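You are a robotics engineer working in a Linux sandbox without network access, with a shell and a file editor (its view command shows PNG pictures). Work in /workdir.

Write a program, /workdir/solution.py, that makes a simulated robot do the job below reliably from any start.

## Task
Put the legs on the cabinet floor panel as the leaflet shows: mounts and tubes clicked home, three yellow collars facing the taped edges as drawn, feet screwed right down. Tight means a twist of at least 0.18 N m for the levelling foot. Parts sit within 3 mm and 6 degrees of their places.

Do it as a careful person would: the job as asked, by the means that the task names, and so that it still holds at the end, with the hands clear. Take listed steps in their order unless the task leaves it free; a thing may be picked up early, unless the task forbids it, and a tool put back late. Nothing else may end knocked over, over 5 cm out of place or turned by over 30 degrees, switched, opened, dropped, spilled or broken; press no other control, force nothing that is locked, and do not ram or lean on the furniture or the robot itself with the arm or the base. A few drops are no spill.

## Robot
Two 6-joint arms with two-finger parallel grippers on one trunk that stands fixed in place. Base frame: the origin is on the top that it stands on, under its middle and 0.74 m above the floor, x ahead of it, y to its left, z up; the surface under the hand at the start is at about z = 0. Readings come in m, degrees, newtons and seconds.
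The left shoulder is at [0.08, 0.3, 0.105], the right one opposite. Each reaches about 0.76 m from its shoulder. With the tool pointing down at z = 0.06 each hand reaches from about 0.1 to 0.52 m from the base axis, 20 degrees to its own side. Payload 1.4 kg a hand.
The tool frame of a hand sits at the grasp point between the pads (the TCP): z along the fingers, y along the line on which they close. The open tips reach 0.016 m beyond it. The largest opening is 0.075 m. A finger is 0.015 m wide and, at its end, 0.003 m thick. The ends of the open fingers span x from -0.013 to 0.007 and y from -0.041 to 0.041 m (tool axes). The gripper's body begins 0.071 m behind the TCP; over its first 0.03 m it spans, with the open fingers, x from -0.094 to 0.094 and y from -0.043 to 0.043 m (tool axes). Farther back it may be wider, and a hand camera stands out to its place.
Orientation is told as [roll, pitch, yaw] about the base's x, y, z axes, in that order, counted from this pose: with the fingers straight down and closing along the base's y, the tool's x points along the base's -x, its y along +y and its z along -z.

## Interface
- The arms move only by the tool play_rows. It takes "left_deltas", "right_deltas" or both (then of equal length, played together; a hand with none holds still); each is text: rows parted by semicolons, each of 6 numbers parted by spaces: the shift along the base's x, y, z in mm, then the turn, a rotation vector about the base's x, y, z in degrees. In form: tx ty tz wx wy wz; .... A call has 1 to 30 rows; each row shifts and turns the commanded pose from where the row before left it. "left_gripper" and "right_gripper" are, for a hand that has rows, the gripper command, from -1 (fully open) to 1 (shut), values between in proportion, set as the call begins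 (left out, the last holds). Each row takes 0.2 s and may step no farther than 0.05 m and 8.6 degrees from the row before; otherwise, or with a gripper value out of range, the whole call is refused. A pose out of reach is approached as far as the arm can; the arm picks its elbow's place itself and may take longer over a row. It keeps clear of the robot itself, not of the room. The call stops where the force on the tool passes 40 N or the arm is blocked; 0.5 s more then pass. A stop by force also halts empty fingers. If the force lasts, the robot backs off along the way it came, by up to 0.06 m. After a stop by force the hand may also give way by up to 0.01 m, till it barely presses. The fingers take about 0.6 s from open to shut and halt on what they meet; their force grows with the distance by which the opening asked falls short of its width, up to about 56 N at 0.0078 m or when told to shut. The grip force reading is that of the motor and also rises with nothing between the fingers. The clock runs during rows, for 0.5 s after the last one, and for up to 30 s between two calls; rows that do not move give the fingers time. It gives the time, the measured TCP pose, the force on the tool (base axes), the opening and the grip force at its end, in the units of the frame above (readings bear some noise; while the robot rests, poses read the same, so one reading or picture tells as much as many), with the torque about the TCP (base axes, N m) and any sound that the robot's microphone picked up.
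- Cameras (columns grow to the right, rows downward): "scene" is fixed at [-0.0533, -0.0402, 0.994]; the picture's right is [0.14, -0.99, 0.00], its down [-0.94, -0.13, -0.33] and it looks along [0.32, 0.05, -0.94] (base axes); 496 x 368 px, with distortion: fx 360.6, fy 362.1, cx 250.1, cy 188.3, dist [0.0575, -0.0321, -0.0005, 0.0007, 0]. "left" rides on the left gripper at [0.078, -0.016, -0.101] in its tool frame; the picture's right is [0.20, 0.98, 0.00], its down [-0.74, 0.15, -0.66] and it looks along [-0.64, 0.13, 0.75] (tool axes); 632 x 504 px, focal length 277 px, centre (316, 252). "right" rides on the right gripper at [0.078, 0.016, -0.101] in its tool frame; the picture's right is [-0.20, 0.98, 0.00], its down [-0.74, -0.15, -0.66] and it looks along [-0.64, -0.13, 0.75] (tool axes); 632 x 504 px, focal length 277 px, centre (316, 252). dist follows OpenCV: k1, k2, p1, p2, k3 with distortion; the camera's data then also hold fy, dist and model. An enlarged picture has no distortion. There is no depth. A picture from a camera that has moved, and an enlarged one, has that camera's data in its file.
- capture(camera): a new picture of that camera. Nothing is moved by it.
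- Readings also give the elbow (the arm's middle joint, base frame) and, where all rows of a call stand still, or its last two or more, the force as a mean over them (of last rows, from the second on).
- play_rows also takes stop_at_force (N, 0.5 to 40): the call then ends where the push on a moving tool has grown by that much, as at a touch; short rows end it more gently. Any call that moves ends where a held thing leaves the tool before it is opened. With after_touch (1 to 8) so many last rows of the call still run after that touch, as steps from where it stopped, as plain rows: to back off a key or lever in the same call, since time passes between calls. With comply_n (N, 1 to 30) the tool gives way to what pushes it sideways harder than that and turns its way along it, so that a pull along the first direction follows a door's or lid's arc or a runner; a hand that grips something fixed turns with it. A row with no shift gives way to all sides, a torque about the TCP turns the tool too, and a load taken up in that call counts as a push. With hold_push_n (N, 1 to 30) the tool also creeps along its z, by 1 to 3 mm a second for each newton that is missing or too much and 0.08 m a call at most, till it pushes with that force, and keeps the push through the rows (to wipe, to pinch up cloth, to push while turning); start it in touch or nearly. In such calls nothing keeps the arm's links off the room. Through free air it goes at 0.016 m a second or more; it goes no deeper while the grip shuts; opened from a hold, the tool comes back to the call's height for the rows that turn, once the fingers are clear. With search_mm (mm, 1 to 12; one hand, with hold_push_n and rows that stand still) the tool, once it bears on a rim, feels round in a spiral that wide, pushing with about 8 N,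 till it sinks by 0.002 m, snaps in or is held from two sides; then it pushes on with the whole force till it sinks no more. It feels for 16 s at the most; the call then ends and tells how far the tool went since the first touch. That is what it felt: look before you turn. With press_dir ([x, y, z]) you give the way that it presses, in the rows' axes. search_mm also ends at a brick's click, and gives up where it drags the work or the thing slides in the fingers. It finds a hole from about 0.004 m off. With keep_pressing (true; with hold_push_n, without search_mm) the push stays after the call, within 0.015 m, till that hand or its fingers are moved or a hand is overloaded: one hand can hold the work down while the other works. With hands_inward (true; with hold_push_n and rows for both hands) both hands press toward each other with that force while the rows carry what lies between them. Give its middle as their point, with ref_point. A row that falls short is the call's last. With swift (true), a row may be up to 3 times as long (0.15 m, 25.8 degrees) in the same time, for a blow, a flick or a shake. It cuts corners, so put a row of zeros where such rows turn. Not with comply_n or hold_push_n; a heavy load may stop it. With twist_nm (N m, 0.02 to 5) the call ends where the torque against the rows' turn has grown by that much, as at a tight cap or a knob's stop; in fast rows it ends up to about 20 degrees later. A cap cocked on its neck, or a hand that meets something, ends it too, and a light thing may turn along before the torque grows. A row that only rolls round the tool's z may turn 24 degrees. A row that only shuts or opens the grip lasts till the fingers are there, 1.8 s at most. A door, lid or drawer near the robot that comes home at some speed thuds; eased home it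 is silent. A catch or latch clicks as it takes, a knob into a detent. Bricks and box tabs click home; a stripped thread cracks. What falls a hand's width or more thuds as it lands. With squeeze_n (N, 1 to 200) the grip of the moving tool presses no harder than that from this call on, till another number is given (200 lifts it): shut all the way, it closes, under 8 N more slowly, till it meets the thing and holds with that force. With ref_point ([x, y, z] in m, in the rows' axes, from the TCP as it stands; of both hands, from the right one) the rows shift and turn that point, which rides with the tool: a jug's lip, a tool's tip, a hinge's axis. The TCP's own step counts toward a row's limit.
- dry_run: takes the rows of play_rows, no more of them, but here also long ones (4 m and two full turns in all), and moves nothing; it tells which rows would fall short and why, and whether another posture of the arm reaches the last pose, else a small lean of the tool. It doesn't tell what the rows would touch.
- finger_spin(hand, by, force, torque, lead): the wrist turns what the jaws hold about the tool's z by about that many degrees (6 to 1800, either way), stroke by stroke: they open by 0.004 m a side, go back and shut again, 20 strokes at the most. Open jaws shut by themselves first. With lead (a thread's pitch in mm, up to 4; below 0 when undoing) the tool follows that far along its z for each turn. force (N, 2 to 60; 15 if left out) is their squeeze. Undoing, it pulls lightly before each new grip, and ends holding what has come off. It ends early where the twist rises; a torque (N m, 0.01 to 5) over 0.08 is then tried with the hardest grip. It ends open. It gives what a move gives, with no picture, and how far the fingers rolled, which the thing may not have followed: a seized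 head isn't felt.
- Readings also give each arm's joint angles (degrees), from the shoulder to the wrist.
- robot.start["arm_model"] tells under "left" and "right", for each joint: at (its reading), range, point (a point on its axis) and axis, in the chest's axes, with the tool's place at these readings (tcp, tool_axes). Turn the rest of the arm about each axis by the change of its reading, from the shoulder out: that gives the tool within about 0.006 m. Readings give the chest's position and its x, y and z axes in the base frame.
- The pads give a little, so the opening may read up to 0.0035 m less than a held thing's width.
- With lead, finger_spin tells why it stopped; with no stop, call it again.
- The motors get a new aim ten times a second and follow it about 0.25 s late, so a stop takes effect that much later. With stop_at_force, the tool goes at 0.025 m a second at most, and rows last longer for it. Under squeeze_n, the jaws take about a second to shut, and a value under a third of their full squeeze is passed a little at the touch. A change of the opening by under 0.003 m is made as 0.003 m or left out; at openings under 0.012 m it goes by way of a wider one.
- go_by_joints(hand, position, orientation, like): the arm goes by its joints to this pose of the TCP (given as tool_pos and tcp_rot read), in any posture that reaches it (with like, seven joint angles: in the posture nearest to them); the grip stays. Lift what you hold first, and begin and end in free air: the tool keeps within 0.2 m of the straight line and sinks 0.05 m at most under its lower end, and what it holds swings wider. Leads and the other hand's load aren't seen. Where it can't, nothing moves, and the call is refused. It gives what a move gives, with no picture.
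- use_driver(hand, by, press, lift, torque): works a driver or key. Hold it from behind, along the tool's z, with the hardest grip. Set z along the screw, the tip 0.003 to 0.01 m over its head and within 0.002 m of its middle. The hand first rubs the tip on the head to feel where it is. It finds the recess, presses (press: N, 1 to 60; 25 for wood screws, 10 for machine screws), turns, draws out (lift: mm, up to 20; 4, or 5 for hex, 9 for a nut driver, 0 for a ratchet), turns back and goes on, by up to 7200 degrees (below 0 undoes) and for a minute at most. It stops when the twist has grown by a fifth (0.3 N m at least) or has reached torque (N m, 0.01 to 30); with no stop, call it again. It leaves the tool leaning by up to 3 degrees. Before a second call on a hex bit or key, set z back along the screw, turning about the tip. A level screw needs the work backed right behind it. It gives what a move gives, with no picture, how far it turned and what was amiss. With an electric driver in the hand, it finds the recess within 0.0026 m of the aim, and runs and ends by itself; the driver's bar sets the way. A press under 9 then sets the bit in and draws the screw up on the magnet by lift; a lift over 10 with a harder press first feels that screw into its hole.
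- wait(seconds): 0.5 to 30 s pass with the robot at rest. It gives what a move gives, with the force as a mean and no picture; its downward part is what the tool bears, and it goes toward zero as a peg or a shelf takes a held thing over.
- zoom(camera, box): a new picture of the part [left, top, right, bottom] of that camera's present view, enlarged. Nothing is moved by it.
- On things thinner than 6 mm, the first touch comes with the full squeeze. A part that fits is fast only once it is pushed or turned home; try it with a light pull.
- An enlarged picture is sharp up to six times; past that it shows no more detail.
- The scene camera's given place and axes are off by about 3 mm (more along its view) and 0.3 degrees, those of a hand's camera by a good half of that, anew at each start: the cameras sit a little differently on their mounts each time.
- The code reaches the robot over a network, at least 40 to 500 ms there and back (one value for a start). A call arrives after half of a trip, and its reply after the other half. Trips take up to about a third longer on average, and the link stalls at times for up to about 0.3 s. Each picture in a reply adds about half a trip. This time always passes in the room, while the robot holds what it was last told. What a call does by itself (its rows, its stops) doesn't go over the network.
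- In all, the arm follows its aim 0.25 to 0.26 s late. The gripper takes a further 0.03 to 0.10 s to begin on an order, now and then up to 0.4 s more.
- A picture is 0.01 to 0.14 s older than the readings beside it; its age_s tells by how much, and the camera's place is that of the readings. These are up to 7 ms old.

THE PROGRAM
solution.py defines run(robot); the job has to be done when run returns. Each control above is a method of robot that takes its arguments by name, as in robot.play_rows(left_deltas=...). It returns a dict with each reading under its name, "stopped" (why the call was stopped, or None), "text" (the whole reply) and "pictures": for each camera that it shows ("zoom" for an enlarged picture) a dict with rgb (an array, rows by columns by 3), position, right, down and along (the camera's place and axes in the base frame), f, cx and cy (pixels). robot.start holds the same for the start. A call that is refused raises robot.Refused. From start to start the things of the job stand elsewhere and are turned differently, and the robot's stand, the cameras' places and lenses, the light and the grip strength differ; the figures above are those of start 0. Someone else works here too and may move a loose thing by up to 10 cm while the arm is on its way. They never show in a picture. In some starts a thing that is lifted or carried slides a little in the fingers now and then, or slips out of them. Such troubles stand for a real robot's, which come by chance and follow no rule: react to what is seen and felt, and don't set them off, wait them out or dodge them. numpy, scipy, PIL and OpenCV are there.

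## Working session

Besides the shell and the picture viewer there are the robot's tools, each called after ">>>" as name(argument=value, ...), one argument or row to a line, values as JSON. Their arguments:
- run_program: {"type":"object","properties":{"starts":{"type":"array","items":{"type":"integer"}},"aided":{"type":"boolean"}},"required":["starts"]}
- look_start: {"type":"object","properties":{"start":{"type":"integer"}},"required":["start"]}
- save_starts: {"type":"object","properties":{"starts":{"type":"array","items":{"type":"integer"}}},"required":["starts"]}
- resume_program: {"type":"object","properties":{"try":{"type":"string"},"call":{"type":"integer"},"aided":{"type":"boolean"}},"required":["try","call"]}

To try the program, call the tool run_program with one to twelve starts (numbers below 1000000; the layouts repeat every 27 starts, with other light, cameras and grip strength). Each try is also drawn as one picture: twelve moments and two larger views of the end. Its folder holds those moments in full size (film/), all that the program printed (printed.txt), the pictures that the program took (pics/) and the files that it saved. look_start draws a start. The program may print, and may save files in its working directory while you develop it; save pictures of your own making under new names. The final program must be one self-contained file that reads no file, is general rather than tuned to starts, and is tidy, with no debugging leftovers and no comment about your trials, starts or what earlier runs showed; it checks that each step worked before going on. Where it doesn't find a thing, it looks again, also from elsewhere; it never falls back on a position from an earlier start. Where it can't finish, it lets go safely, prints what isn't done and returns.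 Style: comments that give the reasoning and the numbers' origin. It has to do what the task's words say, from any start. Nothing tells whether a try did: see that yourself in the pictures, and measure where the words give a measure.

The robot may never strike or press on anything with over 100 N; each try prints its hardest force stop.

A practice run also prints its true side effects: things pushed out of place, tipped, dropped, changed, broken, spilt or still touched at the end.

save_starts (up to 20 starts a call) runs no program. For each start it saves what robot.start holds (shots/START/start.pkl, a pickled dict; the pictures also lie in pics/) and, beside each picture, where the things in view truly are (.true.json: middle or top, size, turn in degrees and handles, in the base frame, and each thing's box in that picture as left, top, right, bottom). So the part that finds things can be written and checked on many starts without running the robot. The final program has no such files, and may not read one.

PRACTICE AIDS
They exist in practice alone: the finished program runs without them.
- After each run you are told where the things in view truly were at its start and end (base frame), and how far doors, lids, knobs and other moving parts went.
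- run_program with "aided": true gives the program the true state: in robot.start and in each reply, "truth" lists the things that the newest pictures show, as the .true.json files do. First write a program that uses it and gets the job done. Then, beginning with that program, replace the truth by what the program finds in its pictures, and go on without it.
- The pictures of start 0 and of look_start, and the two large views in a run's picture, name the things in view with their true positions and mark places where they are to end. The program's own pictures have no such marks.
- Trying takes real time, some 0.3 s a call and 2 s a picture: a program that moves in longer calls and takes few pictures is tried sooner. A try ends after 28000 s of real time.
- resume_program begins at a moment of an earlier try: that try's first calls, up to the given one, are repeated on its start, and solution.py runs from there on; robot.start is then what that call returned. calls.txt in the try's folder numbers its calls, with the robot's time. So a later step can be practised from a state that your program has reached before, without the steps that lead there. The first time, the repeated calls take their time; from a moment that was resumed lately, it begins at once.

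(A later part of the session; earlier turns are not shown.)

View /workdir/v/a.png

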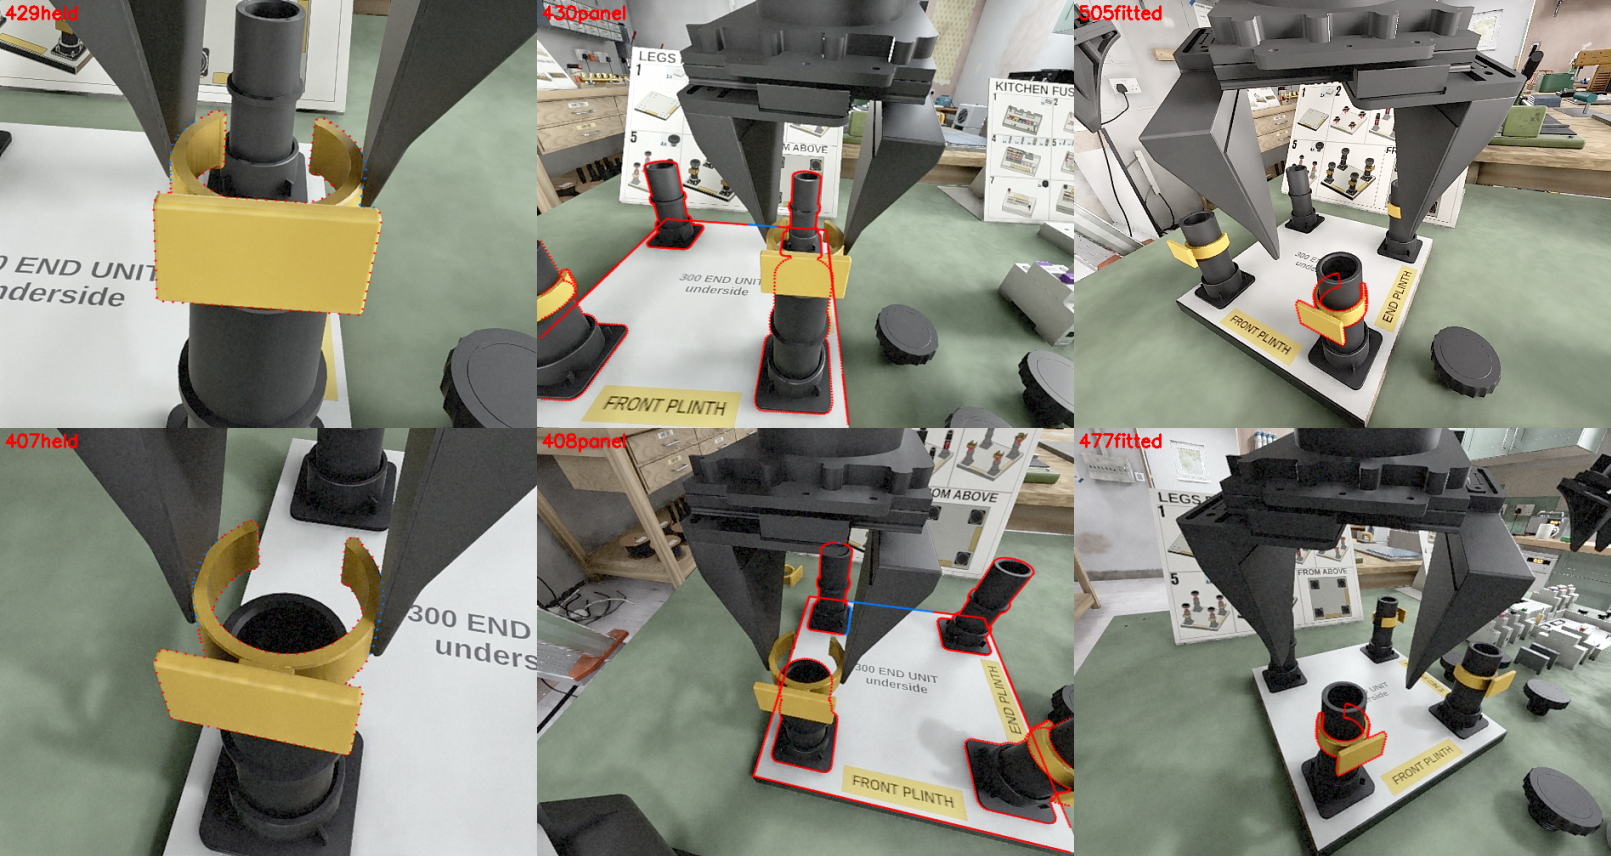

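```bash
cd /workdir && for f in runs/058_*/log.txt runs/060_*/log.txt; do echo "$f: $(grep -c 'MOVE' $f) moves, aims>1: $(grep -c 'aim (.*[1-9].*) \[' $f), pops $(grep -c "heard.*pop" $f), thuds $(grep -c "heard.*thud" $f), snaps $(grep -o "snap" $f | wc -l), $(grep TROUBLE $f | cut -c9-50 | tr '\n' ';') $(grep -c 'MOVE.*None' $f) relays"; done; grep -h "^   !" runs/058_*/log.txt runs/060_*/log.txt | sed 's/^   ! [0-9]* //' | sed 's/[0-9.]\+/N/g' | cut -c1-110 | sort | uniq -c | sort -rn | head -20
```

```text
runs/058_start108/log.txt: 17 moves, aims>1: 4, pops 0, thuds 0, snaps 8, stopped in row 4 (right hand): the held th; 1 relays
runs/058_start109/log.txt: 16 moves, aims>1: 0, pops 0, thuds 0, snaps 8,  1 relays
runs/058_start110/log.txt: 15 moves, aims>1: 1, pops 0, thuds 0, snaps 8,  0 relays
runs/058_start111/log.txt: 16 moves, aims>1: 7, pops 0, thuds 0, snaps 8,  1 relays
runs/058_start115/log.txt: 16 moves, aims>1: 1, pops 0, thuds 0, snaps 8, a mount isn't where it was; 0 relays
runs/058_start116/log.txt: 15 moves, aims>1: 3, pops 0, thuds 0, snaps 8,  0 relays
runs/058_start117/log.txt: 16 moves, aims>1: 0, pops 0, thuds 0, snaps 8,  1 relays
runs/058_start120/log.txt: 16 moves, aims>1: 3, pops 0, thuds 0, snaps 8,  1 relays
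runs/058_start126/log.txt: 16 moves, aims>1: 6, pops 0, thuds 0, snaps 8,  1 relays
runs/058_start127/log.txt: 17 moves, aims>1: 0, pops 1, thuds 0, snaps 9, a mount isn't where it was; 1 relays
runs/060_start139/log.txt: 17 moves, aims>1: 5, pops 0, thuds 0, snaps 8, a mount isn't where it was; 1 relays
runs/060_start140/log.txt: 18 moves, aims>1: 2, pops 0, thuds 0, snaps 8, a mount isn't where it was;stopped in row 7 (right hand): the held th; 1 relays
runs/060_start141/log.txt: 17 moves, aims>1: 1, pops 0, thuds 0, snaps 8, a mount isn't where it was; 1 relays
runs/060_start142/log.txt: 16 moves, aims>1: 2, pops 0, thuds 0, snaps 8, a collar isn't where it was; 0 relays
runs/060_start144/log.txt: 16 moves, aims>1: 0, pops 0, thuds 0, snaps 8,  1 relays
runs/060_start145/log.txt: 17 moves, aims>1: 5, pops 0, thuds 0, snaps 8,  2 relays
runs/060_start146/log.txt: 15 moves, aims>1: 4, pops 1, thuds 0, snaps 9,  0 relays
runs/060_start148/log.txt: 16 moves, aims>1: 2, pops 0, thuds 0, snaps 8, stopped in row 5 (left hand): the held thi; 0 relays
runs/060_start149/log.txt: 16 moves, aims>1: 2, pops 1, thuds 0, snaps 9,  1 relays
runs/060_start150/log.txt: 17 moves, aims>1: 2, pops 1, thuds 0, snaps 9, a collar isn't where it was; 1 relays
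runs/060_start151/log.txt: 17 moves, aims>1: 2, pops 0, thuds 0, snaps 8, a mount isn't where it was; 1 relays
runs/060_start152/log.txt: 15 moves, aims>1: 1, pops 0, thuds 0, snaps 8,  0 relays
    180 heard : snap
     10 left hand out of reach, approached as far as the arm can : row N (row N: the arm can't take that pose from thi
      4 right hand out of reach, approached as far as the arm can : row N (row N: the arm can't take that pose from th
      4 heard : pop
      2 stopped : stopped in row N (right hand): the held thing left the tool; the commanded pose is now the measured 
      1 the left forearm leant on something, up to N N : 
      1 stopped : stopped in row N (left hand): the held thing left the tool; the commanded pose is now the measured o
      1 left hand would fall short : row N (row N: the arm would meet the robot's body; short by N m and N degrees; no
      1 left hand would fall short : row N (row N: the arm would meet the robot's body; short by N m and N degrees; an
```

```bash
cd /workdir && grep -H -B8 -A8 "leant on" runs/058_*/log.txt runs/060_*/log.txt | cut -c6-220; grep -l "leant on" runs/*/log.txt; echo; grep -H -B6 -A3 "heard : pop" runs/058_*/log.txt runs/060_*/log.txt | cut -c6-170
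```

```text
058_start111/log.txt-   sunk 24 [0.61 1.1  0.88] [ 4.7 -2.   6.5]
058_start111/log.txt-      press 8 [ 0.8 -0.8 11.7] 42.9 1
058_start111/log.txt-      press 16 [-1.2  0.7 18.7] 42.2 1
058_start111/log.txt-   ! 142 heard : snap
058_start111/log.txt-      press 22 [-0.6  0.2 24. ] 40.9 2
058_start111/log.txt-   home 0.1 [-2.6  1.1  5.3] 2
058_start111/log.txt-@ 144 cpu 28 real 438
058_start111/log.txt-MOVE mount 3 left 0.9 [121.95 199.     0.32] lean 7 t 221.6 plans 0 (0, 0) goal [259.12 127.79   9.  ] 0
058_start111/log.txt:   ! 150 the left forearm leant on something, up to 9 N : 
058_start111/log.txt-   loose 0.99 0.22 [-0.33 -0.78  0.35] -0.0
058_start111/log.txt-   grip 0.0434 [ 0.1 -0.1  1.2] [-0.23  0.26  0.13]
058_start111/log.txt-   held 0.94 0.15 [-8.28 -0.89 -2.31] [  0.3  -17.91   4.16] y -0.01
058_start111/log.txt-   panel 0.97 0.76 [ 0.15 -0.41  0.48] 0.11
058_start111/log.txt-   aim (0, 0) [ 0.27  0.01 11.7 ]
058_start111/log.txt-   sunk 19 [-1.56 -0.26  1.83] [3.1 0.3 4.1]
058_start111/log.txt-      press 8 [-1.7  2.1 10.5] 43.7 2
058_start111/log.txt-      press 16 [ 0.1  1.2 19.1] 42.7 2
runs/034_start3/log.txt
runs/034_start6/log.txt
runs/036_start13/log.txt
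runs/046_start3/log.txt
runs/057_start40/log.txt
runs/058_start111/log.txt

058_start127/log.txt-      turn 1.1 1057 True [ 1.  -1.2  7.1] [ 0.15 -0.06  0.1 ] [-0.72 -1.17  0.09] 8
058_start127/log.txt-      turn 1.5 1059 True [-0.9 -1.5  6.1] [ 0.11 -0.06  0.14] [-0.97 -1.3  -0.01] 8
058_start127/log.txt-      turn 1.2 1060 True [-2.  -1.2  5.3] [ 0.02 -0.18  0.15] [-0.63 -1.22 -0.03] 8
058_start127/log.txt-      turn 0.9 1061 True [-0.6 -1.3  7.3] [ 0.11 -0.04  0.16] [-0.67 -1.05  0.05] 8
058_start127/log.txt-      turn 1.6 1062 True [-0.8 -2.5  7.1] [ 0.07 -0.14  0.19] [-0.8  -1.27 -0.02] 8
058_start127/log.txt-      turn 1.2 1063 True [-0.4 -1.8  6.4] [ 0.05 -0.11  0.2 ] [-0.92 -1.28 -0.01] 8
058_start127/log.txt:   ! 592 heard : pop
058_start127/log.txt-      turn 1.6 1065 True [-0.6 -1.2  6.3] [ 0.01 -0.13  0.12] [-1.12 -1.15 -0.07] 7
058_start127/log.txt-   ! 593 heard : snap
058_start127/log.txt-      turn 1.1 1066 True [-1.1 -1.4  5.7] [ 0.07 -0.23  0.21] [-1.13 -1.18 -0.17] 8

060_start146/log.txt-      turn 99.5 998 True [-2.4 -1.3  6.1] [ 0.   -0.02  0.06] [-0.45 -1.06 -1.68] 8
060_start146/log.txt-   panel 0.79 1.42 [ 0.22  0.08 -1.09] -0.06
060_start146/log.txt-   fitted foot 3 1.0 0.1 [-0.1  -0.34  1.93] 1.9
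060_start146/log.txt-   aimed [-1.23 -0.37 -0.28] [ 0.17 -0.11 -0.07]
060_start146/log.txt-   hold [-1.32 -0.35 -0.27] 0.0533 [-0.5  0.3  0.7]
060_start146/log.txt-      turn 55.2 1053 True [-0.7 -2.2  5.2] [ 0.21 -0.11  0.03] [ 0.82 -1.55 -0.18] 8
060_start146/log.txt:   ! 872 heard : pop
060_start146/log.txt-      turn 1.2 1054 True [-2.  -2.2  5.6] [ 0.11 -0.16  0.12] [ 0.44 -1.57 -0.47] 7
060_start146/log.txt-   ! 873 heard : snap
060_start146/log.txt-      turn 1.4 1056 True [ 0.  -2.6  6. ] [ 0.2  -0.13  0.08] [ 0.42 -1.27 -0.21] 8

060_start149/log.txt-   hold [ 0.   -0.16 -0.68] 0.053 [-6.1  8.3  0. ]
060_start149/log.txt-      turn 79.6 874 True [-2.2  0.2  5.5] [-0.01  0.08  0.09] [-0.26  1.14 -2.36] 8
060_start149/log.txt-   panel 0.87 0.97 [-0.11  0.11 -1.1 ] 0.03
060_start149/log.txt-   fitted foot 0 0.92 0.11 [-0.13 -0.29  2.04] -0.4
060_start149/log.txt-   aimed [0.6  0.21 1.94] [0.31 0.16 0.02]
060_start149/log.txt-   hold [0.69 0.   0.36] 0.0527 [-0.1 -0.6  0.2]
060_start149/log.txt:   ! 1036 heard : pop
060_start149/log.txt-      turn 79.5 954 True [-0.8 -0.7  5.5] [0.02 0.08 0.09] [-0.78  0.79 -4.17] 7
060_start149/log.txt-   ! 1037 heard : snap
060_start149/log.txt-   panel 0.88 0.97 [ 0.1   0.01 -1.35] -0.04

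060_start150/log.txt-      turn 1.2 1060 True [-1.6 -0.3  5.5] [0.06 0.01 0.18] [ 0.55  0.36 -1.34] 8
060_start150/log.txt-      turn 1.2 1062 True [-1.3  0.4  7. ] [-0.07  0.    0.14] [ 0.43  0.05 -1.41] 8
060_start150/log.txt-      turn 1.3 1063 True [-1.3  0.6  6.7] [-0.07 -0.19  0.14] [ 1.02  0.18 -1.41] 8
060_start150/log.txt-      turn 0.9 1064 True [-2.4  0.8  6. ] [-0.09 -0.23  0.17] [ 1.07  0.11 -1.28] 8
060_start150/log.txt-      turn 1.6 1065 True [-2.1  1.5  6.4] [-0.11 -0.31  0.16] [ 1.1   0.06 -1.26] 8
060_start150/log.txt-      turn 0.9 1066 True [-0.3 -0.6  7.7] [-0.06 -0.34  0.23] [ 1.04  0.04 -1.23] 8
060_start150/log.txt:   ! 914 heard : pop
060_start150/log.txt-      turn 1.5 1068 True [-2.5  1.7  4.1] [-0.07 -0.24  0.11] [ 1.3   0.55 -1.62] 7
060_start150/log.txt-   ! 915 heard : snap
060_start150/log.txt-      turn 1.1 1069 True [-1.8  1.   6.9] [-0.06 -0.16  0.22] [ 0.73  0.27 -1.59] 8
```

```bash
cd /workdir && grep -H -B3 -A3 "leant on" runs/034_*/log.txt runs/036_*/log.txt runs/046_*/log.txt runs/057_*/log.txt | cut -c6-220; grep -h "^   !" runs/0[345]*/log.txt | sed 's/^   ! [0-9]* //' | sed 's/[0-9.]\+/N/g' | cut -c1-90 | sort | uniq -c | sort -rn | head -40; sed -n 143,153p runs/058_start111/calls.txt
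```

```text
034_start3/log.txt-@ 162 cpu 27 real 281
034_start3/log.txt-MOVE mount 1 left 0.4 [123.21 194.47  -1.14] lean 8 t 224.4 plans 0
034_start3/log.txt-   ! 166 stopped : stopped in row 10 (left hand): the arm was blocked (forearm on something outside); the commanded pose is now the measured one
034_start3/log.txt:   ! 166 the left forearm leant on something, up to 12 N : 
034_start3/log.txt-TROUBLE stopped in row 10 (left hand): the arm was blocked (forearm on something outside); the commanded pose is now the measured one
034_start3/log.txt-@ 166 cpu 31 real 290
034_start3/log.txt-   panel again [351.72  34.83  18.  ] 2.0 1.0
034_start3/log.txt-survey 13 13 [('c', 422, 243, -1), ('c', 444, 347, 0), ('c', 493, 235, 0), ('t', 383, -160, 0), ('t', 394, -259, 0), ('t', 469, -147, 0), ('f', 307, -166, -1), ('m', 311, 241, 0), ('f', 207, -231,
034_start3/log.txt-MOVE mount 1 left 0.4 [123.17 194.44  -0.55] lean 8 t 252.2 plans 0
034_start3/log.txt-   ! 193 stopped : stopped in row 11 (left hand): the arm was blocked (forearm on something outside); the commanded pose is now the measured one
034_start3/log.txt:   ! 193 the left forearm leant on something, up to 17 N : 
034_start3/log.txt-TROUBLE stopped in row 11 (left hand): the arm was blocked (forearm on something outside); the commanded pose is now the measured one
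034_start3/log.txt-@ 193 cpu 40 real 348
034_start3/log.txt-   panel again [351.81  34.93  18.  ] 2.0 1.0
034_start3/log.txt-survey 13 13 [('c', 421, 242, 0), ('c', 444, 348, 0), ('c', 494, 236, 0), ('t', 383, -161, 0), ('t', 394, -259, 0), ('t', 470, -148, -1), ('f', 307, -166, -1), ('m', 312, 242, -1), ('f', 207, -231
034_start3/log.txt-MOVE mount 1 left 0.4 [123.1  194.35  -0.19] lean 8 t 295.9 plans 0
034_start3/log.txt-   ! 220 stopped : stopped in row 11 (left hand): the arm was blocked (forearm on something outside); the commanded pose is now the measured one
034_start3/log.txt:   ! 220 the left forearm leant on something, up to 55 N : 
034_start3/log.txt-   ! 220 hardest press of base, trunk or arm so far : 53 N
034_start3/log.txt-TROUBLE stopped in row 11 (left hand): the arm was blocked (forearm on something outside); the commanded pose is now the measured one
034_start3/log.txt-@ 220 cpu 49 real 393

034_start3/log.txt-   ! 244 hardest press of base, trunk or arm so far : 53 N
034_start3/log.txt-MOVE mount 1 left 0.4 [123.34 194.6   -1.73] lean 8 t 338.9 plans 0
034_start3/log.txt-   ! 247 stopped : stopped in row 11 (left hand): the arm was blocked (forearm on something outside); the commanded pose is now the measured one
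034_start3/log.txt:   ! 247 the left forearm leant on something, up to 17 N : 
034_start3/log.txt-   ! 247 hardest press of base, trunk or arm so far : 53 N
034_start3/log.txt-TROUBLE stopped in row 11 (left hand): the arm was blocked (forearm on something outside); the commanded pose is now the measured one
034_start3/log.txt-@ 247 cpu 58 real 436

034_start3/log.txt-   ! 271 hardest press of base, trunk or arm so far : 53 N
034_start3/log.txt-MOVE mount 1 left 0.4 [123.17 194.48  -0.66] lean 8 t 382.6 plans 0
034_start3/log.txt-   ! 274 stopped : stopped in row 10 (left hand): the arm was blocked (forearm on something outside); the commanded pose is now the measured one
034_start3/log.txt:   ! 274 the left forearm leant on something, up to 19 N : 
034_start3/log.txt-   ! 274 hardest press of base, trunk or arm so far : 53 N
034_start3/log.txt-TROUBLE stopped in row 10 (left hand): the arm was blocked (forearm on something outside); the commanded pose is now the measured one
034_start3/log.txt-@ 274 cpu 67 real 472

034_start3/log.txt-   ! 298 hardest press of base, trunk or arm so far : 53 N
034_start3/log.txt-MOVE mount 1 left 0.4 [123.1  194.53  -1.13] lean 8 t 425.7 plans 0
034_start3/log.txt-   ! 301 stopped : stopped in row 11 (left hand): the arm was blocked (forearm on something outside); the commanded pose is now the measured one
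034_start3/log.txt:   ! 301 the left forearm leant on something, up to 19 N : 
034_start3/log.txt-   ! 301 hardest press of base, trunk or arm so far : 53 N
034_start3/log.txt-TROUBLE stopped in row 11 (left hand): the arm was blocked (forearm on something outside); the commanded pose is now the measured one
034_start3/log.txt-@ 301 cpu 76 real 513

034_start3/log.txt-   ! 325 hardest press of base, trunk or arm so far : 53 N
034_start3/log.txt-MOVE mount 1 left 0.4 [123.17 194.48  -0.78] lean 8 t 468.6 plans 0
034_start3/log.txt-   ! 328 stopped : stopped in row 11 (left hand): the arm was blocked (forearm on something outside); the commanded pose is now the measured one
034_start3/log.txt:   ! 328 the left forearm leant on something, up to 22 N : 
034_start3/log.txt-   ! 328 hardest press of base, trunk or arm so far : 53 N
034_start3/log.txt-TROUBLE stopped in row 11 (left hand): the arm was blocked (forearm on something outside); the commanded pose is now the measured one
034_start3/log.txt-@ 328 cpu 85 real 556

034_start3/log.txt-   ! 352 hardest press of base, trunk or arm so far : 53 N
034_start3/log.txt-MOVE mount 1 left 0.4 [123.18 194.58  -0.79] lean 8 t 511.4 plans 0
034_start3/log.txt-   ! 355 stopped : stopped in row 11 (left hand): the arm was blocked (forearm on something outside); the commanded pose is now the measured one
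034_start3/log.txt:   ! 355 the left forearm leant on something, up to 45 N : 
034_start3/log.txt-   ! 355 hardest press of base, trunk or arm so far : 53 N
034_start3/log.txt-TROUBLE stopped in row 11 (left hand): the arm was blocked (forearm on something outside); the commanded pose is now the measured one
034_start3/log.txt-@ 355 cpu 94 real 595

034_start3/log.txt-   ! 379 hardest press of base, trunk or arm so far : 53 N
034_start3/log.txt-MOVE mount 1 left 0.4 [123.18 194.49  -0.76] lean 8 t 554.1 plans 0
034_start3/log.txt-   ! 382 stopped : stopped in row 11 (left hand): the arm was blocked (forearm on something outside); the commanded pose is now the measured one
034_start3/log.txt:   ! 382 the left forearm leant on something, up to 22 N : 
034_start3/log.txt-   ! 382 hardest press of base, trunk or arm so far : 53 N
034_start3/log.txt-TROUBLE stopped in row 11 (left hand): the arm was blocked (forearm on something outside); the commanded pose is now the measured one
034_start3/log.txt-@ 382 cpu 104 real 637

034_start3/log.txt-   ! 406 hardest press of base, trunk or arm so far : 53 N
034_start3/log.txt-MOVE mount 1 left 0.4 [123.13 194.43  -0.5 ] lean 8 t 598.6 plans 0
034_start3/log.txt-   ! 409 stopped : stopped in row 11 (left hand): the arm was blocked (forearm on something outside); the commanded pose is now the measured one
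034_start3/log.txt:   ! 409 the left forearm leant on something, up to 45 N : 
034_start3/log.txt-   ! 409 hardest press of base, trunk or arm so far : 53 N
034_start3/log.txt-TROUBLE stopped in row 11 (left hand): the arm was blocked (forearm on something outside); the commanded pose is now the measured one
034_start3/log.txt-@ 409 cpu 112 real 674

034_start3/log.txt-   ! 433 hardest press of base, trunk or arm so far : 53 N
034_start3/log.txt-MOVE mount 1 left 0.4 [123.18 194.57  -1.05] lean 8 t 641.0 plans 0
034_start3/log.txt-   ! 436 stopped : stopped in row 11 (left hand): the arm was blocked (forearm on something outside); the commanded pose is now the measured one
034_start3/log.txt:   ! 436 the left forearm leant on something, up to 55 N : 
034_start3/log.txt-   ! 436 hardest press of base, trunk or arm so far : 54 N
034_start3/log.txt-TROUBLE stopped in row 11 (left hand): the arm was blocked (forearm on something outside); the commanded pose is now the measured one
034_start3/log.txt-@ 436 cpu 120 real 712

034_start3/log.txt-   ! 460 hardest press of base, trunk or arm so far : 54 N
034_start3/log.txt-MOVE mount 1 left 0.4 [123.18 194.44  -0.56] lean 8 t 683.2 plans 0
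034_start3/log.txt-   ! 463 stopped : stopped in row 11 (left hand): the arm was blocked (forearm on something outside); the commanded pose is now the measured one
034_start3/log.txt:   ! 463 the left forearm leant on something, up to 19 N : 
034_start3/log.txt-   ! 463 hardest press of base, trunk or arm so far : 54 N
034_start3/log.txt-TROUBLE stopped in row 11 (left hand): the arm was blocked (forearm on something outside); the commanded pose is now the measured one
034_start3/log.txt-@ 463 cpu 128 real 752

034_start3/log.txt-   ! 487 hardest press of base, trunk or arm so far : 54 N
034_start3/log.txt-MOVE mount 1 left 0.4 [123.19 194.48  -0.7 ] lean 8 t 725.6 plans 0
034_start3/log.txt-   ! 490 stopped : stopped in row 11 (left hand): the arm was blocked (forearm on something outside); the commanded pose is now the measured one
034_start3/log.txt:   ! 490 the left forearm leant on something, up to 45 N : 
034_start3/log.txt-   ! 490 hardest press of base, trunk or arm so far : 54 N
034_start3/log.txt-TROUBLE stopped in row 11 (left hand): the arm was blocked (forearm on something outside); the commanded pose is now the measured one
034_start3/log.txt-   ! 491 hardest press of base, trunk or arm so far : 54 N

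034_start6/log.txt-   ! 163 left hand would fall short : row 17 (row 17: the arm would meet the robot's body; short by 0.004 m and 0.0 degrees; no clear posture reaches the last pose from here; it does with the tool
034_start6/log.txt-MOVE mount 3 left 9.7 [161.76 329.16   0.34] lean 20 t 242.4 plans 2
034_start6/log.txt-   ! 167 stopped : stopped in row 21 (left hand): the force on the tool passed its limit at 40 N (the readings are from after the stop); the commanded pose is now the measured one
034_start6/log.txt:   ! 167 the left forearm leant on something, up to 5 N : 
034_start6/log.txt-TROUBLE stopped in row 21 (left hand): the force on the tool passed its limit at 40 N (the readings are from after the stop); the commanded pose is now the measured one
034_start6/log.txt-@ 167 cpu 70 real 408
034_start6/log.txt-Traceback (most recent call last):

036_start13/log.txt-@ 497 cpu 91 real 1040
036_start13/log.txt-   panel 0.74 2.3 [ 2.18 -0.6  -0.43] -0.21
036_start13/log.txt-   fitted collar 3 0.59 0.18 [-0.27 -0.   -0.4 ] 2.1
036_start13/log.txt:   ! 501 the left forearm leant on something, up to 11 N : 
036_start13/log.txt-   panel 0.73 2.28 [0.33 0.2  0.96] -0.27
036_start13/log.txt-   fitted collar 3 0.5 0.2 [ 0.88  0.45 -1.77] 4.9
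036_start13/log.txt:   ! 503 the left forearm leant on something, up to 15 N : 
036_start13/log.txt-   panel 0.8 2.43 [1.08 0.52 0.27] 0.26
036_start13/log.txt-   fitted collar 3 0.72 0.19 [ 0.45 -0.15 -2.13] -0.5
036_start13/log.txt-   collar 3 0.8 -2.1

036_start13/log.txt-@ 652 cpu 106 real 1442
036_start13/log.txt-   panel 0.72 2.19 [-0.41 -0.29 -0.32] 0.3
036_start13/log.txt-   fitted collar 3 0.61 0.16 [-0.27 -0.07 -0.98] 3.4
036_start13/log.txt:   ! 659 the left forearm leant on something, up to 5 N : 
036_start13/log.txt-   panel 0.75 2.47 [0.75 0.06 0.25] -0.24
036_start13/log.txt-   fitted collar 3 0.53 0.19 [ 0.95  0.32 -1.51] 3.9
036_start13/log.txt-   panel 0.78 2.33 [ 0.64  0.05 -0.33] 0.03

046_start3/log.txt-   home -2.0 [-1.2 -1.   5.6] 2
046_start3/log.txt-@ 141 cpu 38 real 330
046_start3/log.txt-MOVE mount 3 left 0.8 [122.85 194.05  -0.83] lean 7 t 212.5 plans 0
046_start3/log.txt:   ! 147 the left forearm leant on something, up to 7 N : 
046_start3/log.txt-   loose 0.94 0.22 [-0.97 -0.59  0.73] -0.2
046_start3/log.txt-   grip 0.0437 [0.5 0.8 1.6] [-0.67 -0.77  0.97]
046_start3/log.txt-        true 154 leg mount 3 [ 0.13 -0.88 76.   -6.  ]

057_start40/log.txt-   fitted collar 2 0.99 0.19 [ 0.45  0.69 -0.83] 1.0
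057_start40/log.txt-   collar 2 1.0 0.0
057_start40/log.txt-@ 546 cpu 98 real 1554
057_start40/log.txt:   ! 548 the left forearm leant on something, up to 8 N : 
057_start40/log.txt-   panel 0.76 2.34 [ 1.42  0.18 -0.52] -0.25
057_start40/log.txt-   fitted collar 3 0.94 0.2 [-0.08 -0.55 -1.62] -0.4
057_start40/log.txt-   collar 3 -0.4 0.0
057_start40/log.txt-@ 549 cpu 99 real 1564
057_start40/log.txt-   ! 550 left hand would fall short : row 17 (row 17: the arm would meet the robot's body; short by 0.006 m and 0.0 degrees; no clear posture reaches the last pose from here; it does with the too
057_start40/log.txt:   ! 551 the left forearm leant on something, up to 9 N : 
057_start40/log.txt-MOVE foot 2 right 0.6 [ 316.17 -243.11   -1.32] lean 8 t 907.5 plans 1 (0, 0) goal [199.75 -33.   100.  ] 0
057_start40/log.txt-   loose 0.93 0.17 [ 0.16 -0.12 -0.09] 0.1
057_start40/log.txt-   grip 0.0526 [-0.5  0.   0.9] [-0.57  0.01  1.19]
    571 heard : snap
    144 hardest press of base, trunk or arm so far : N N
     78 heard : pop
     23 left hand out of reach, approached as far as the arm can : row N (row N: the arm can't tak
     21 the left forearm leant on something, up to N N : 
     14 heard : thud
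     13 stopped : stopped in row N (left hand): the arm was blocked (forearm on something outside)
     10 right hand out of reach, approached as far as the arm can : row N (row N: the arm can't ta
      8 stopped : stopped in row N (right hand): the held thing left the tool; the commanded pose 
      8 stopped : stopped in row N (left hand): the held thing left the tool; the commanded pose i
      8 left hand would fall short : row N (row N: the arm would meet the robot's body; short by N
      7 left hand out of reach, approached as far as the arm can : row N (row N: the arm would mee
      6 stopped : stopped in row N (right hand): the arm was blocked; the commanded pose is now th
      3 right hand would fall short : row N, N, N, N, N (row N: the arm would meet the other arm; 
      3 left hand would fall short : row N, N, N, N, N (row N: the arm would meet the robot's body
      3 left hand would fall short : row N, N (row N: the arm would meet the robot's body; short b
      2 left hand would fall short : row N, N, N, N, N, N (row N: the arm would meet the robot's b
      1 stopped : stopped in row N (right hand): the torque grew by the amount asked; the commande
      1 stopped : stopped in row N (left hand): the force on the tool passed its limit at N N (the
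      1 right hand would fall short : row N, N, N, N (row N: the arm would meet the other arm; sho
      1 right hand would fall short : row N, N, N (row N: the arm would meet the other arm; short 
      1 left hand would fall short : row N, N, N (row N: the arm would meet the robot's body; shor
      1 left hand would fall short : row N, N, N (row N: the arm would meet the other arm; short b
143 220.5 s play_rows
144 221.6 s play_rows
145 226.8 s dry_run
146 226.9 s dry_run
147 229.4 s play_rows
148 233.2 s play_rows
149 234.2 s play_rows
150 236.6 s play_rows
151 236.9 s capture
152 238.0 s play_rows
153 239.6 s play_rows
```

```bash
cd /workdir && ls && wc -l dev/[a-j]_*.py dev/x_dev.py && cat dev/f_arm.py
```

```text
bx.sh
cv.py
dev
ed.py
fin.py
ld.py
lf.sh
lg.sh
lv.py
mont.py
old
p1.py
p2.py
p3.py
pics
plot.py
pops.sh
pv.py
rs.sh
runs
shots
solution.py
start0
t.py
t10.py
t11.py
t12.py
t13.py
t14.py
t15.py
t16.py
t17.py
t18.py
t19.py
t2.py
t20.py
t21.py
t22.py
t23.py
t24.py
t25.py
t26.py
t27.py
t28.py
t29.py
t3.py
t30.py
t31.py
t32.py
t33.py
t34.py
t35.py
t36.py
t37.py
t38.py
t39.py
t4.py
t40.py
t41.py
t42.py
t43.py
t44.py
t45.py
t46.py
t47.py
t48.py
t49.py
t5.py
t50.py
t51.py
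t6.py
t60.py
t61.py
t7.py
t8.py
t9.py
v
   150 dev/a_geom.py
   145 dev/b_kin.py
    95 dev/c_holes.py
   198 dev/d_fit.py
    47 dev/e_parts.py
   280 dev/f_arm.py
   315 dev/g_survey.py
   355 dev/h_plan.py
   708 dev/i_job.py
    68 dev/x_dev.py
  2361 total


# ---- Moving an arm ----

STILL = np.zeros(6)
FULL_GAP = 0.075
# Joint stiffness (N m a radian), measured by pressing the shut fingers on the panel.
STIFFNESS = np.array([80.0, 80.0, 80.0, 10.0, 10.0, 10.0])
# Balls round the left hand that the robot keeps off its own body, fitted to what dry_run allows:
# the middle (x, y, z) and how far it stays from the upper arm, the stand and the base plate.
HAND_BALLS = np.array([[74, -17, -102, 55, 79, 55], [83, -20, -184, 80, 109, 75],    # the camera and its stalk
                       [3, -61, -58, 51, 74, 44], [1, 61, -55, 51, 74, 44],          # the fingers' roots
                       [-63, -40, -63, 73, 97, 66], [-48, 43, -59, 68, 92, 56],      # the body
                       [-29, -2, -15, 96, 99, 76]]) / 1000                           # the tips


def row_of(twist):
    return " ".join(f"{value:.3f}" for value in np.r_[1000 * twist[:3], np.degrees(twist[3:])])


class Trouble(Exception):
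    """A step didn't go as planned."""


class Moved(Trouble):
    """Something isn't where it was last seen."""


class Link:
    """Passes calls on to the robot and counts the catches that are heard to take and to let go."""

    def __init__(self, robot):
        self.robot, self.clicks = robot, 0

    def call(self, control, **arguments):
        try:
            reply = getattr(self.robot, control)(**arguments)
        except self.robot.Refused as refusal:
            raise Trouble(f"{control} was refused: {refusal}") from refusal
        heard = re.findall(r"[a-z]+", str(reply.get("heard", "")))
        self.clicks += heard.count("snap") - heard.count("pop")
        return reply


class Arm:
    """One arm. Its pose is the true one as far as known: the reading with the learnt errors."""

    def __init__(self, link, side, start):
        self.link, self.side = link, side
        self.outward = 1 if side == "left" else -1
        self.kin = Kinematics(start["arm_model"][side], np.array(start["chest position"]))
        self.q = np.radians(start[side + "_joint angles"])[JOINTS]
        self.direction = np.zeros(6)      # the side of its backlash that each joint lies on
        self.part = self.hold = None      # the part in the fingers, and its pose in the tool's frame
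        self.wound = 0.0                  # the force (N) with which it is commanded to bear down
        self.opening = FULL_GAP           # the gap at which the fingers last stood open
        self.note(start)
        self.lens = View(start["pictures"][side])
        self.lens_place = self.read.inv() * self.lens.given

    def note(self, reply):
        self.reply = reply
        q = np.radians(reply[self.side + "_joint angles"])[JOINTS]
        self.direction = np.clip(self.direction + (q - self.q) / np.radians(0.15), -1, 1)
        self.q = q
        turn = Rotation.from_euler("xyz", reply[self.side + "_tcp_rot"], degrees=True).as_matrix()
        self.read = Pose(reply[self.side + "_tool_pos"], turn @ TOOL_DOWN)
        self.fix = self.kin.correction(q, self.direction)
        self.pose = self.fix * self.read * self.kin.jaws
        self.force = np.array(reply[self.side + "_contact_force"])
        self.torque = np.array(reply[self.side + "_ft_torque"])
        self.gap = reply[self.side + "_finger_gap"]
        if self.part:
            self.part.pose = self.pose * self.hold

    def posture(self):
        q = self.kin.inverse(self.read)
        return self.q if q is None else q

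    def play(self, twists, gap=None, **options):
        """Play twists as rows, cut to the allowed 0.05 m and 8.6 degrees; False if twist_nm ended them."""
        rows = []
        for twist in twists:
            pieces = int(max(norm(twist[:3]) / 0.045, norm(twist[3:]) / 0.14)) + 1
            rows += [row_of(twist / pieces)] * pieces
        if gap is not None:
            options[self.side + "_gripper"] = float(np.clip(1 - 2 * gap / FULL_GAP, -1, 1))
            self.opening = gap or self.opening
        for first in range(0, len(rows), 30):
            options[self.side + "_deltas"] = ";".join(rows[first:first + 30])
            self.note(self.link.call("play_rows", **options))
            stopped = self.reply.get("stopped")
            if stopped:    # the robot then takes the measured pose as the commanded one
                self.wound = 0.0
            if stopped and "twist_nm" in options and "torque" in stopped:
                return False
            if stopped:
                raise Trouble(stopped)
        return True

    def grip(self, gap, squeeze=200):
        self.play([STILL], gap, squeeze_n=squeeze)

    def twists_through(self, postures):
        poses = [self.kin.forward(q)[0] for q in postures]
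        return [a.twist_to(b) for a, b in zip(poses, poses[1:])]

    def follow(self, postures, gap=None):
        """Go through joint postures. Rows are relative, so the arm's present sag is carried along."""
        if postures:
            self.play(self.twists_through([self.posture()] + postures) + [STILL], gap)

    def would_reach(self, pose, rise):
        """Whether the robot, which keeps clear of itself, would come down on a pose from rise (m) above it."""
        stops = [self.posture(), self.within_reach(pose.raised(rise + 0.06)),
                 self.kin.solve(pose.raised(rise)), self.kin.solve(pose)]
        if any(q is None for q in stops):
            return False
        # Twelve rows only lead there; it is the last three that have to be reached.
        path = stops[:1] + [q for a, b, count in zip(stops, stops[1:], (12, 3, 2))
                            for q in np.linspace(a, b, count + 1)[1:]]
        reply = self.link.call("dry_run", **{self.side + "_deltas": ";".join(map(row_of, self.twists_through(path)))})
        short = re.search(r"fall short: row ([\d, ]+)", reply["text"])
        return not short or max(map(int, re.findall(r"\d+", short[1]))) < 15

    def line(self, pose, step=0.012):
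        """Go straight to a pose that is near."""
        end = self.kin.solve(pose)
        if self.kin.margin(end) < -1:
            raise Trouble("a pose is out of reach")
        # The reading's error changes along the way, but over a short line it changes evenly.
        whole = self.read.twist_to(self.kin.correction(end, self.direction).inv() * pose * self.kin.jaws.inv())
        count = int(max(norm(whole[:3]) / step, norm(whole[3:]) / 0.08)) + 1
        self.play([whole / count] * count + [STILL])

    def miss(self, pose):
        """How far (m) the tool is from a pose; a turn counts as at 0.1 m from the TCP."""
        twist = self.pose.twist_to(pose)
        return max(norm(twist[:3]), 0.1 * norm(twist[3:]))

    def settle(self, pose, tolerance=0.001, tries=4, off_centre=1.0):
        """Friction leaves each move about 1 mm off, so correct until it happens to be close.

        off_centre (m) is a limit of its own along the line on which the fingers close."""
        for attempt in range(tries + 3):    # the last three only if it is still far off
            if self.miss(pose) < tolerance and abs((pose.p - self.pose.p) @ pose.R[:, 1]) < off_centre:
                break
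            if attempt >= tries and self.miss(pose) < tolerance + 0.003:
                break
            log('      settle', attempt, self.pose.twist_to(pose) * np.repeat([1000, 57.3], 3), when=attempt and self.miss(pose) > tolerance + 0.002)
            self.line(pose)
            if norm(self.force) > 12:    # more than the joints' friction
                break
        if self.miss(pose) > tolerance + 0.004:
            log('   held up', attempt, self.pose.twist_to(pose) * np.repeat([1000, 57.3], 3), self.force, np.degrees(self.q), self.reply['text'][-200:])
            raise Trouble(f"the {self.side} hand is held up {1000 * self.miss(pose):.0f} mm short")

    def shift(self, height):
        rows = int(abs(height) / 0.004) + 1
        self.play([np.r_[height / rows * UP, 0, 0, 0]] * rows + [STILL])

    def sink(self, most, lowest=0.0):
        """Go down until the tool bears on something or is at the lowest height; returns the length commanded.

        The first step is the longest, since friction swallows some 5 mm of it."""
        done, step = 0.0, 0.009
        while done < most + 0.01 and self.pose.p[2] > lowest:
            before = self.pose.p[2]
            self.shift(-step)
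            done += step
            stalled = done > 0.01 and step > 0.004 and before - self.pose.p[2] < 0.0015
            if self.force[2] > (2 if stalled else 4.5):    # friction alone reads up to about 4 N
                break
            step = 0.0025 if lowest else 0.005
        return done

    def bearing(self, q, point, force):
        """What to command so that, at posture q, the tool bears straight down at a point.

        Soft joints would tip the tool and let it skid, so each joint is commanded past its
        place by just what the force will bend it back."""
        lever = point - self.kin.true_pose(q).p
        return q + force * self.kin.jacobian(q).T @ np.r_[-UP, np.cross(lever, -UP)] / STIFFNESS

    def bear(self, point, force, gap=None):
        """Change the force with which the tool bears down at a point."""
        q, forces = self.posture(), np.linspace(self.wound, force, int(abs(force - self.wound) / 7) + 3)
        self.wound = force
        self.play(self.twists_through([self.bearing(q, point, each) for each in forces]) + [STILL], gap)

    def strength(self, q, point, wanted):
        """How much of a wanted force (N) the arm can bear down with at posture q.

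        The robot counts an arm as blocked once its command lies 0.15 m from where it is."""
        for force in range(wanted, 0, -4):
            aim = self.bearing(q, point, force)
            beyond = norm(self.kin.forward(aim)[0].p - point)
            if self.kin.margin(aim) > 0 and beyond < 0.15 and self.own_clearance(aim) > 0:
                return force
        return 0

    def press(self, point, done):
        """Press at a point, ever harder, until done(), nearly at the 40 N stop, or as hard as the arm can."""
        with contextlib.suppress(Trouble):
            while not done() and self.force[2] < 35 and self.wound < 55:
                self.bear(point, self.wound + np.clip((37 - self.force[2]) / 3, 1.5, 8))
                log('      press', round(self.wound), self.force, round(1000 * self.pose.p[2], 1), self.link.clicks)
                if "out of reach" in self.reply["text"]:
                    break
        # It stays bearing a little: a pull would undo the catch.
        self.bear(point, np.clip(self.wound - self.force[2] + 4, 0, self.wound))
        self.wound = 0.0

    def orbit(self, point, degrees, drop=0.0, **options):
        """Turn the tool about the upright through a point, bearing down as before; False if twist_nm ended it."""
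        shares = np.linspace(0, 1, int(abs(degrees) / 7) + 2)
        postures = [self.kin.solve(self.pose.turned_about(point, about_z(degrees * share)).raised(-drop * share))
                    for share in shares]
        if min(map(self.kin.margin, postures)) < -1:
            raise Trouble("a turn is out of reach")
        aims = [self.bearing(q, point, self.wound) for q in postures]
        return self.play(self.twists_through(aims) + [STILL], **options)

    def azimuth(self, point):
        return heading(np.asarray(point) - self.kin.base)

    def own_clearance(self, q):
        """How far (m) a posture is from those at which the robot stops short of its own body."""
        tool, _, at = self.kin.forward(q)
        balls = tool(HAND_BALLS[:, :3] * [1, self.outward, 1])
        upper, lifted = (at[2] - at[1]) / norm(at[2] - at[1]), balls - at[1]
        standing = np.abs(balls - self.kin.base * [1, 1, 0])
        gaps = np.array([lifted - upper * np.maximum(lifted @ upper, 0)[:, None],
                         np.maximum(standing - [0, 0, 0.081], 0),
                         np.maximum(standing - [0.016, 0.09, 0.021], 0)])
        return (np.linalg.norm(gaps, axis=2) - HAND_BALLS[:, 3:].T).min()

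    def within_reach(self, pose, margin=4.0):
        """The posture for a pose, with as little extra lean away from the shoulder as it takes."""
        across = about_z(self.azimuth(pose.p))[:, 1]
        for extra in range(0, 61, 3):
            leaning = pose.turned_about(pose.p, rot(-across * np.radians(extra)))
            if self.kin.margin(self.kin.inverse(leaning)) > margin - 6:
                q = self.kin.solve(leaning)
                if self.kin.margin(q) > margin:
                    return q
        return None

    def between(self, start, end):
        """Postures from start to end, evenly by the joints, in steps of 5 degrees or 25 mm."""
        if end is None:
            raise Trouble("a pose is out of reach")
        distance = norm(self.kin.forward(start)[0].p - self.kin.forward(end)[0].p)
        count = int(max(np.degrees(np.abs(end - start).max()) / 5, distance / 0.025)) + 1
        return [start + (end - start) * (i + 1) / count for i in range(count)]

    def look(self, points=None):
        """A picture from the hand's camera, enlarged round the points if any are given."""
        # The pose that comes with a picture strays by up to 1 mm from the hand's reading. The
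        # reading is used instead, so that what is seen is measured exactly from the fingers.
        given = self.read * self.lens_place
        self.lens.pose = self.fix * given * self.kin.camera_seat()
        view = View(self.link.call("capture", camera=self.side)["pictures"][self.side] if points is None
                    else self.link.call("zoom", camera=self.side, box=self.lens.box_round(points))["pictures"]["zoom"])
        view.given, view.pose = given, self.lens.pose
        view.hidden = cover(view, self.hand(), 3)
        return view

    def hand(self):
        return [self.pose(solid) for solid in hand_solids(self.gap + 0.001)]

    def links(self):
        """Rough solids round the whole arm, which is 0.1 m thick at most, to mask it in pictures."""
        at = self.fix(self.kin.forward(self.q)[2])
        joints = [self.kin.base * [1, 1, 0], at[1], at[2], at[3], at[4], self.pose([-0.04, 0, -0.11]),
                  self.pose(self.lens_place.p)]
        ball = lathe((30, -50), (55, -20), (55, 20), (30, 50))[::4]
        # The forearm is cranked: it begins 0.06 m beside the elbow's axis.
        balls = [joint + ball * (1.8 if i == 2 else 1.0) for i, joint in enumerate(joints)]
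        return [np.vstack(pair) for pair in zip(balls, balls[1:])] + self.hand()
```

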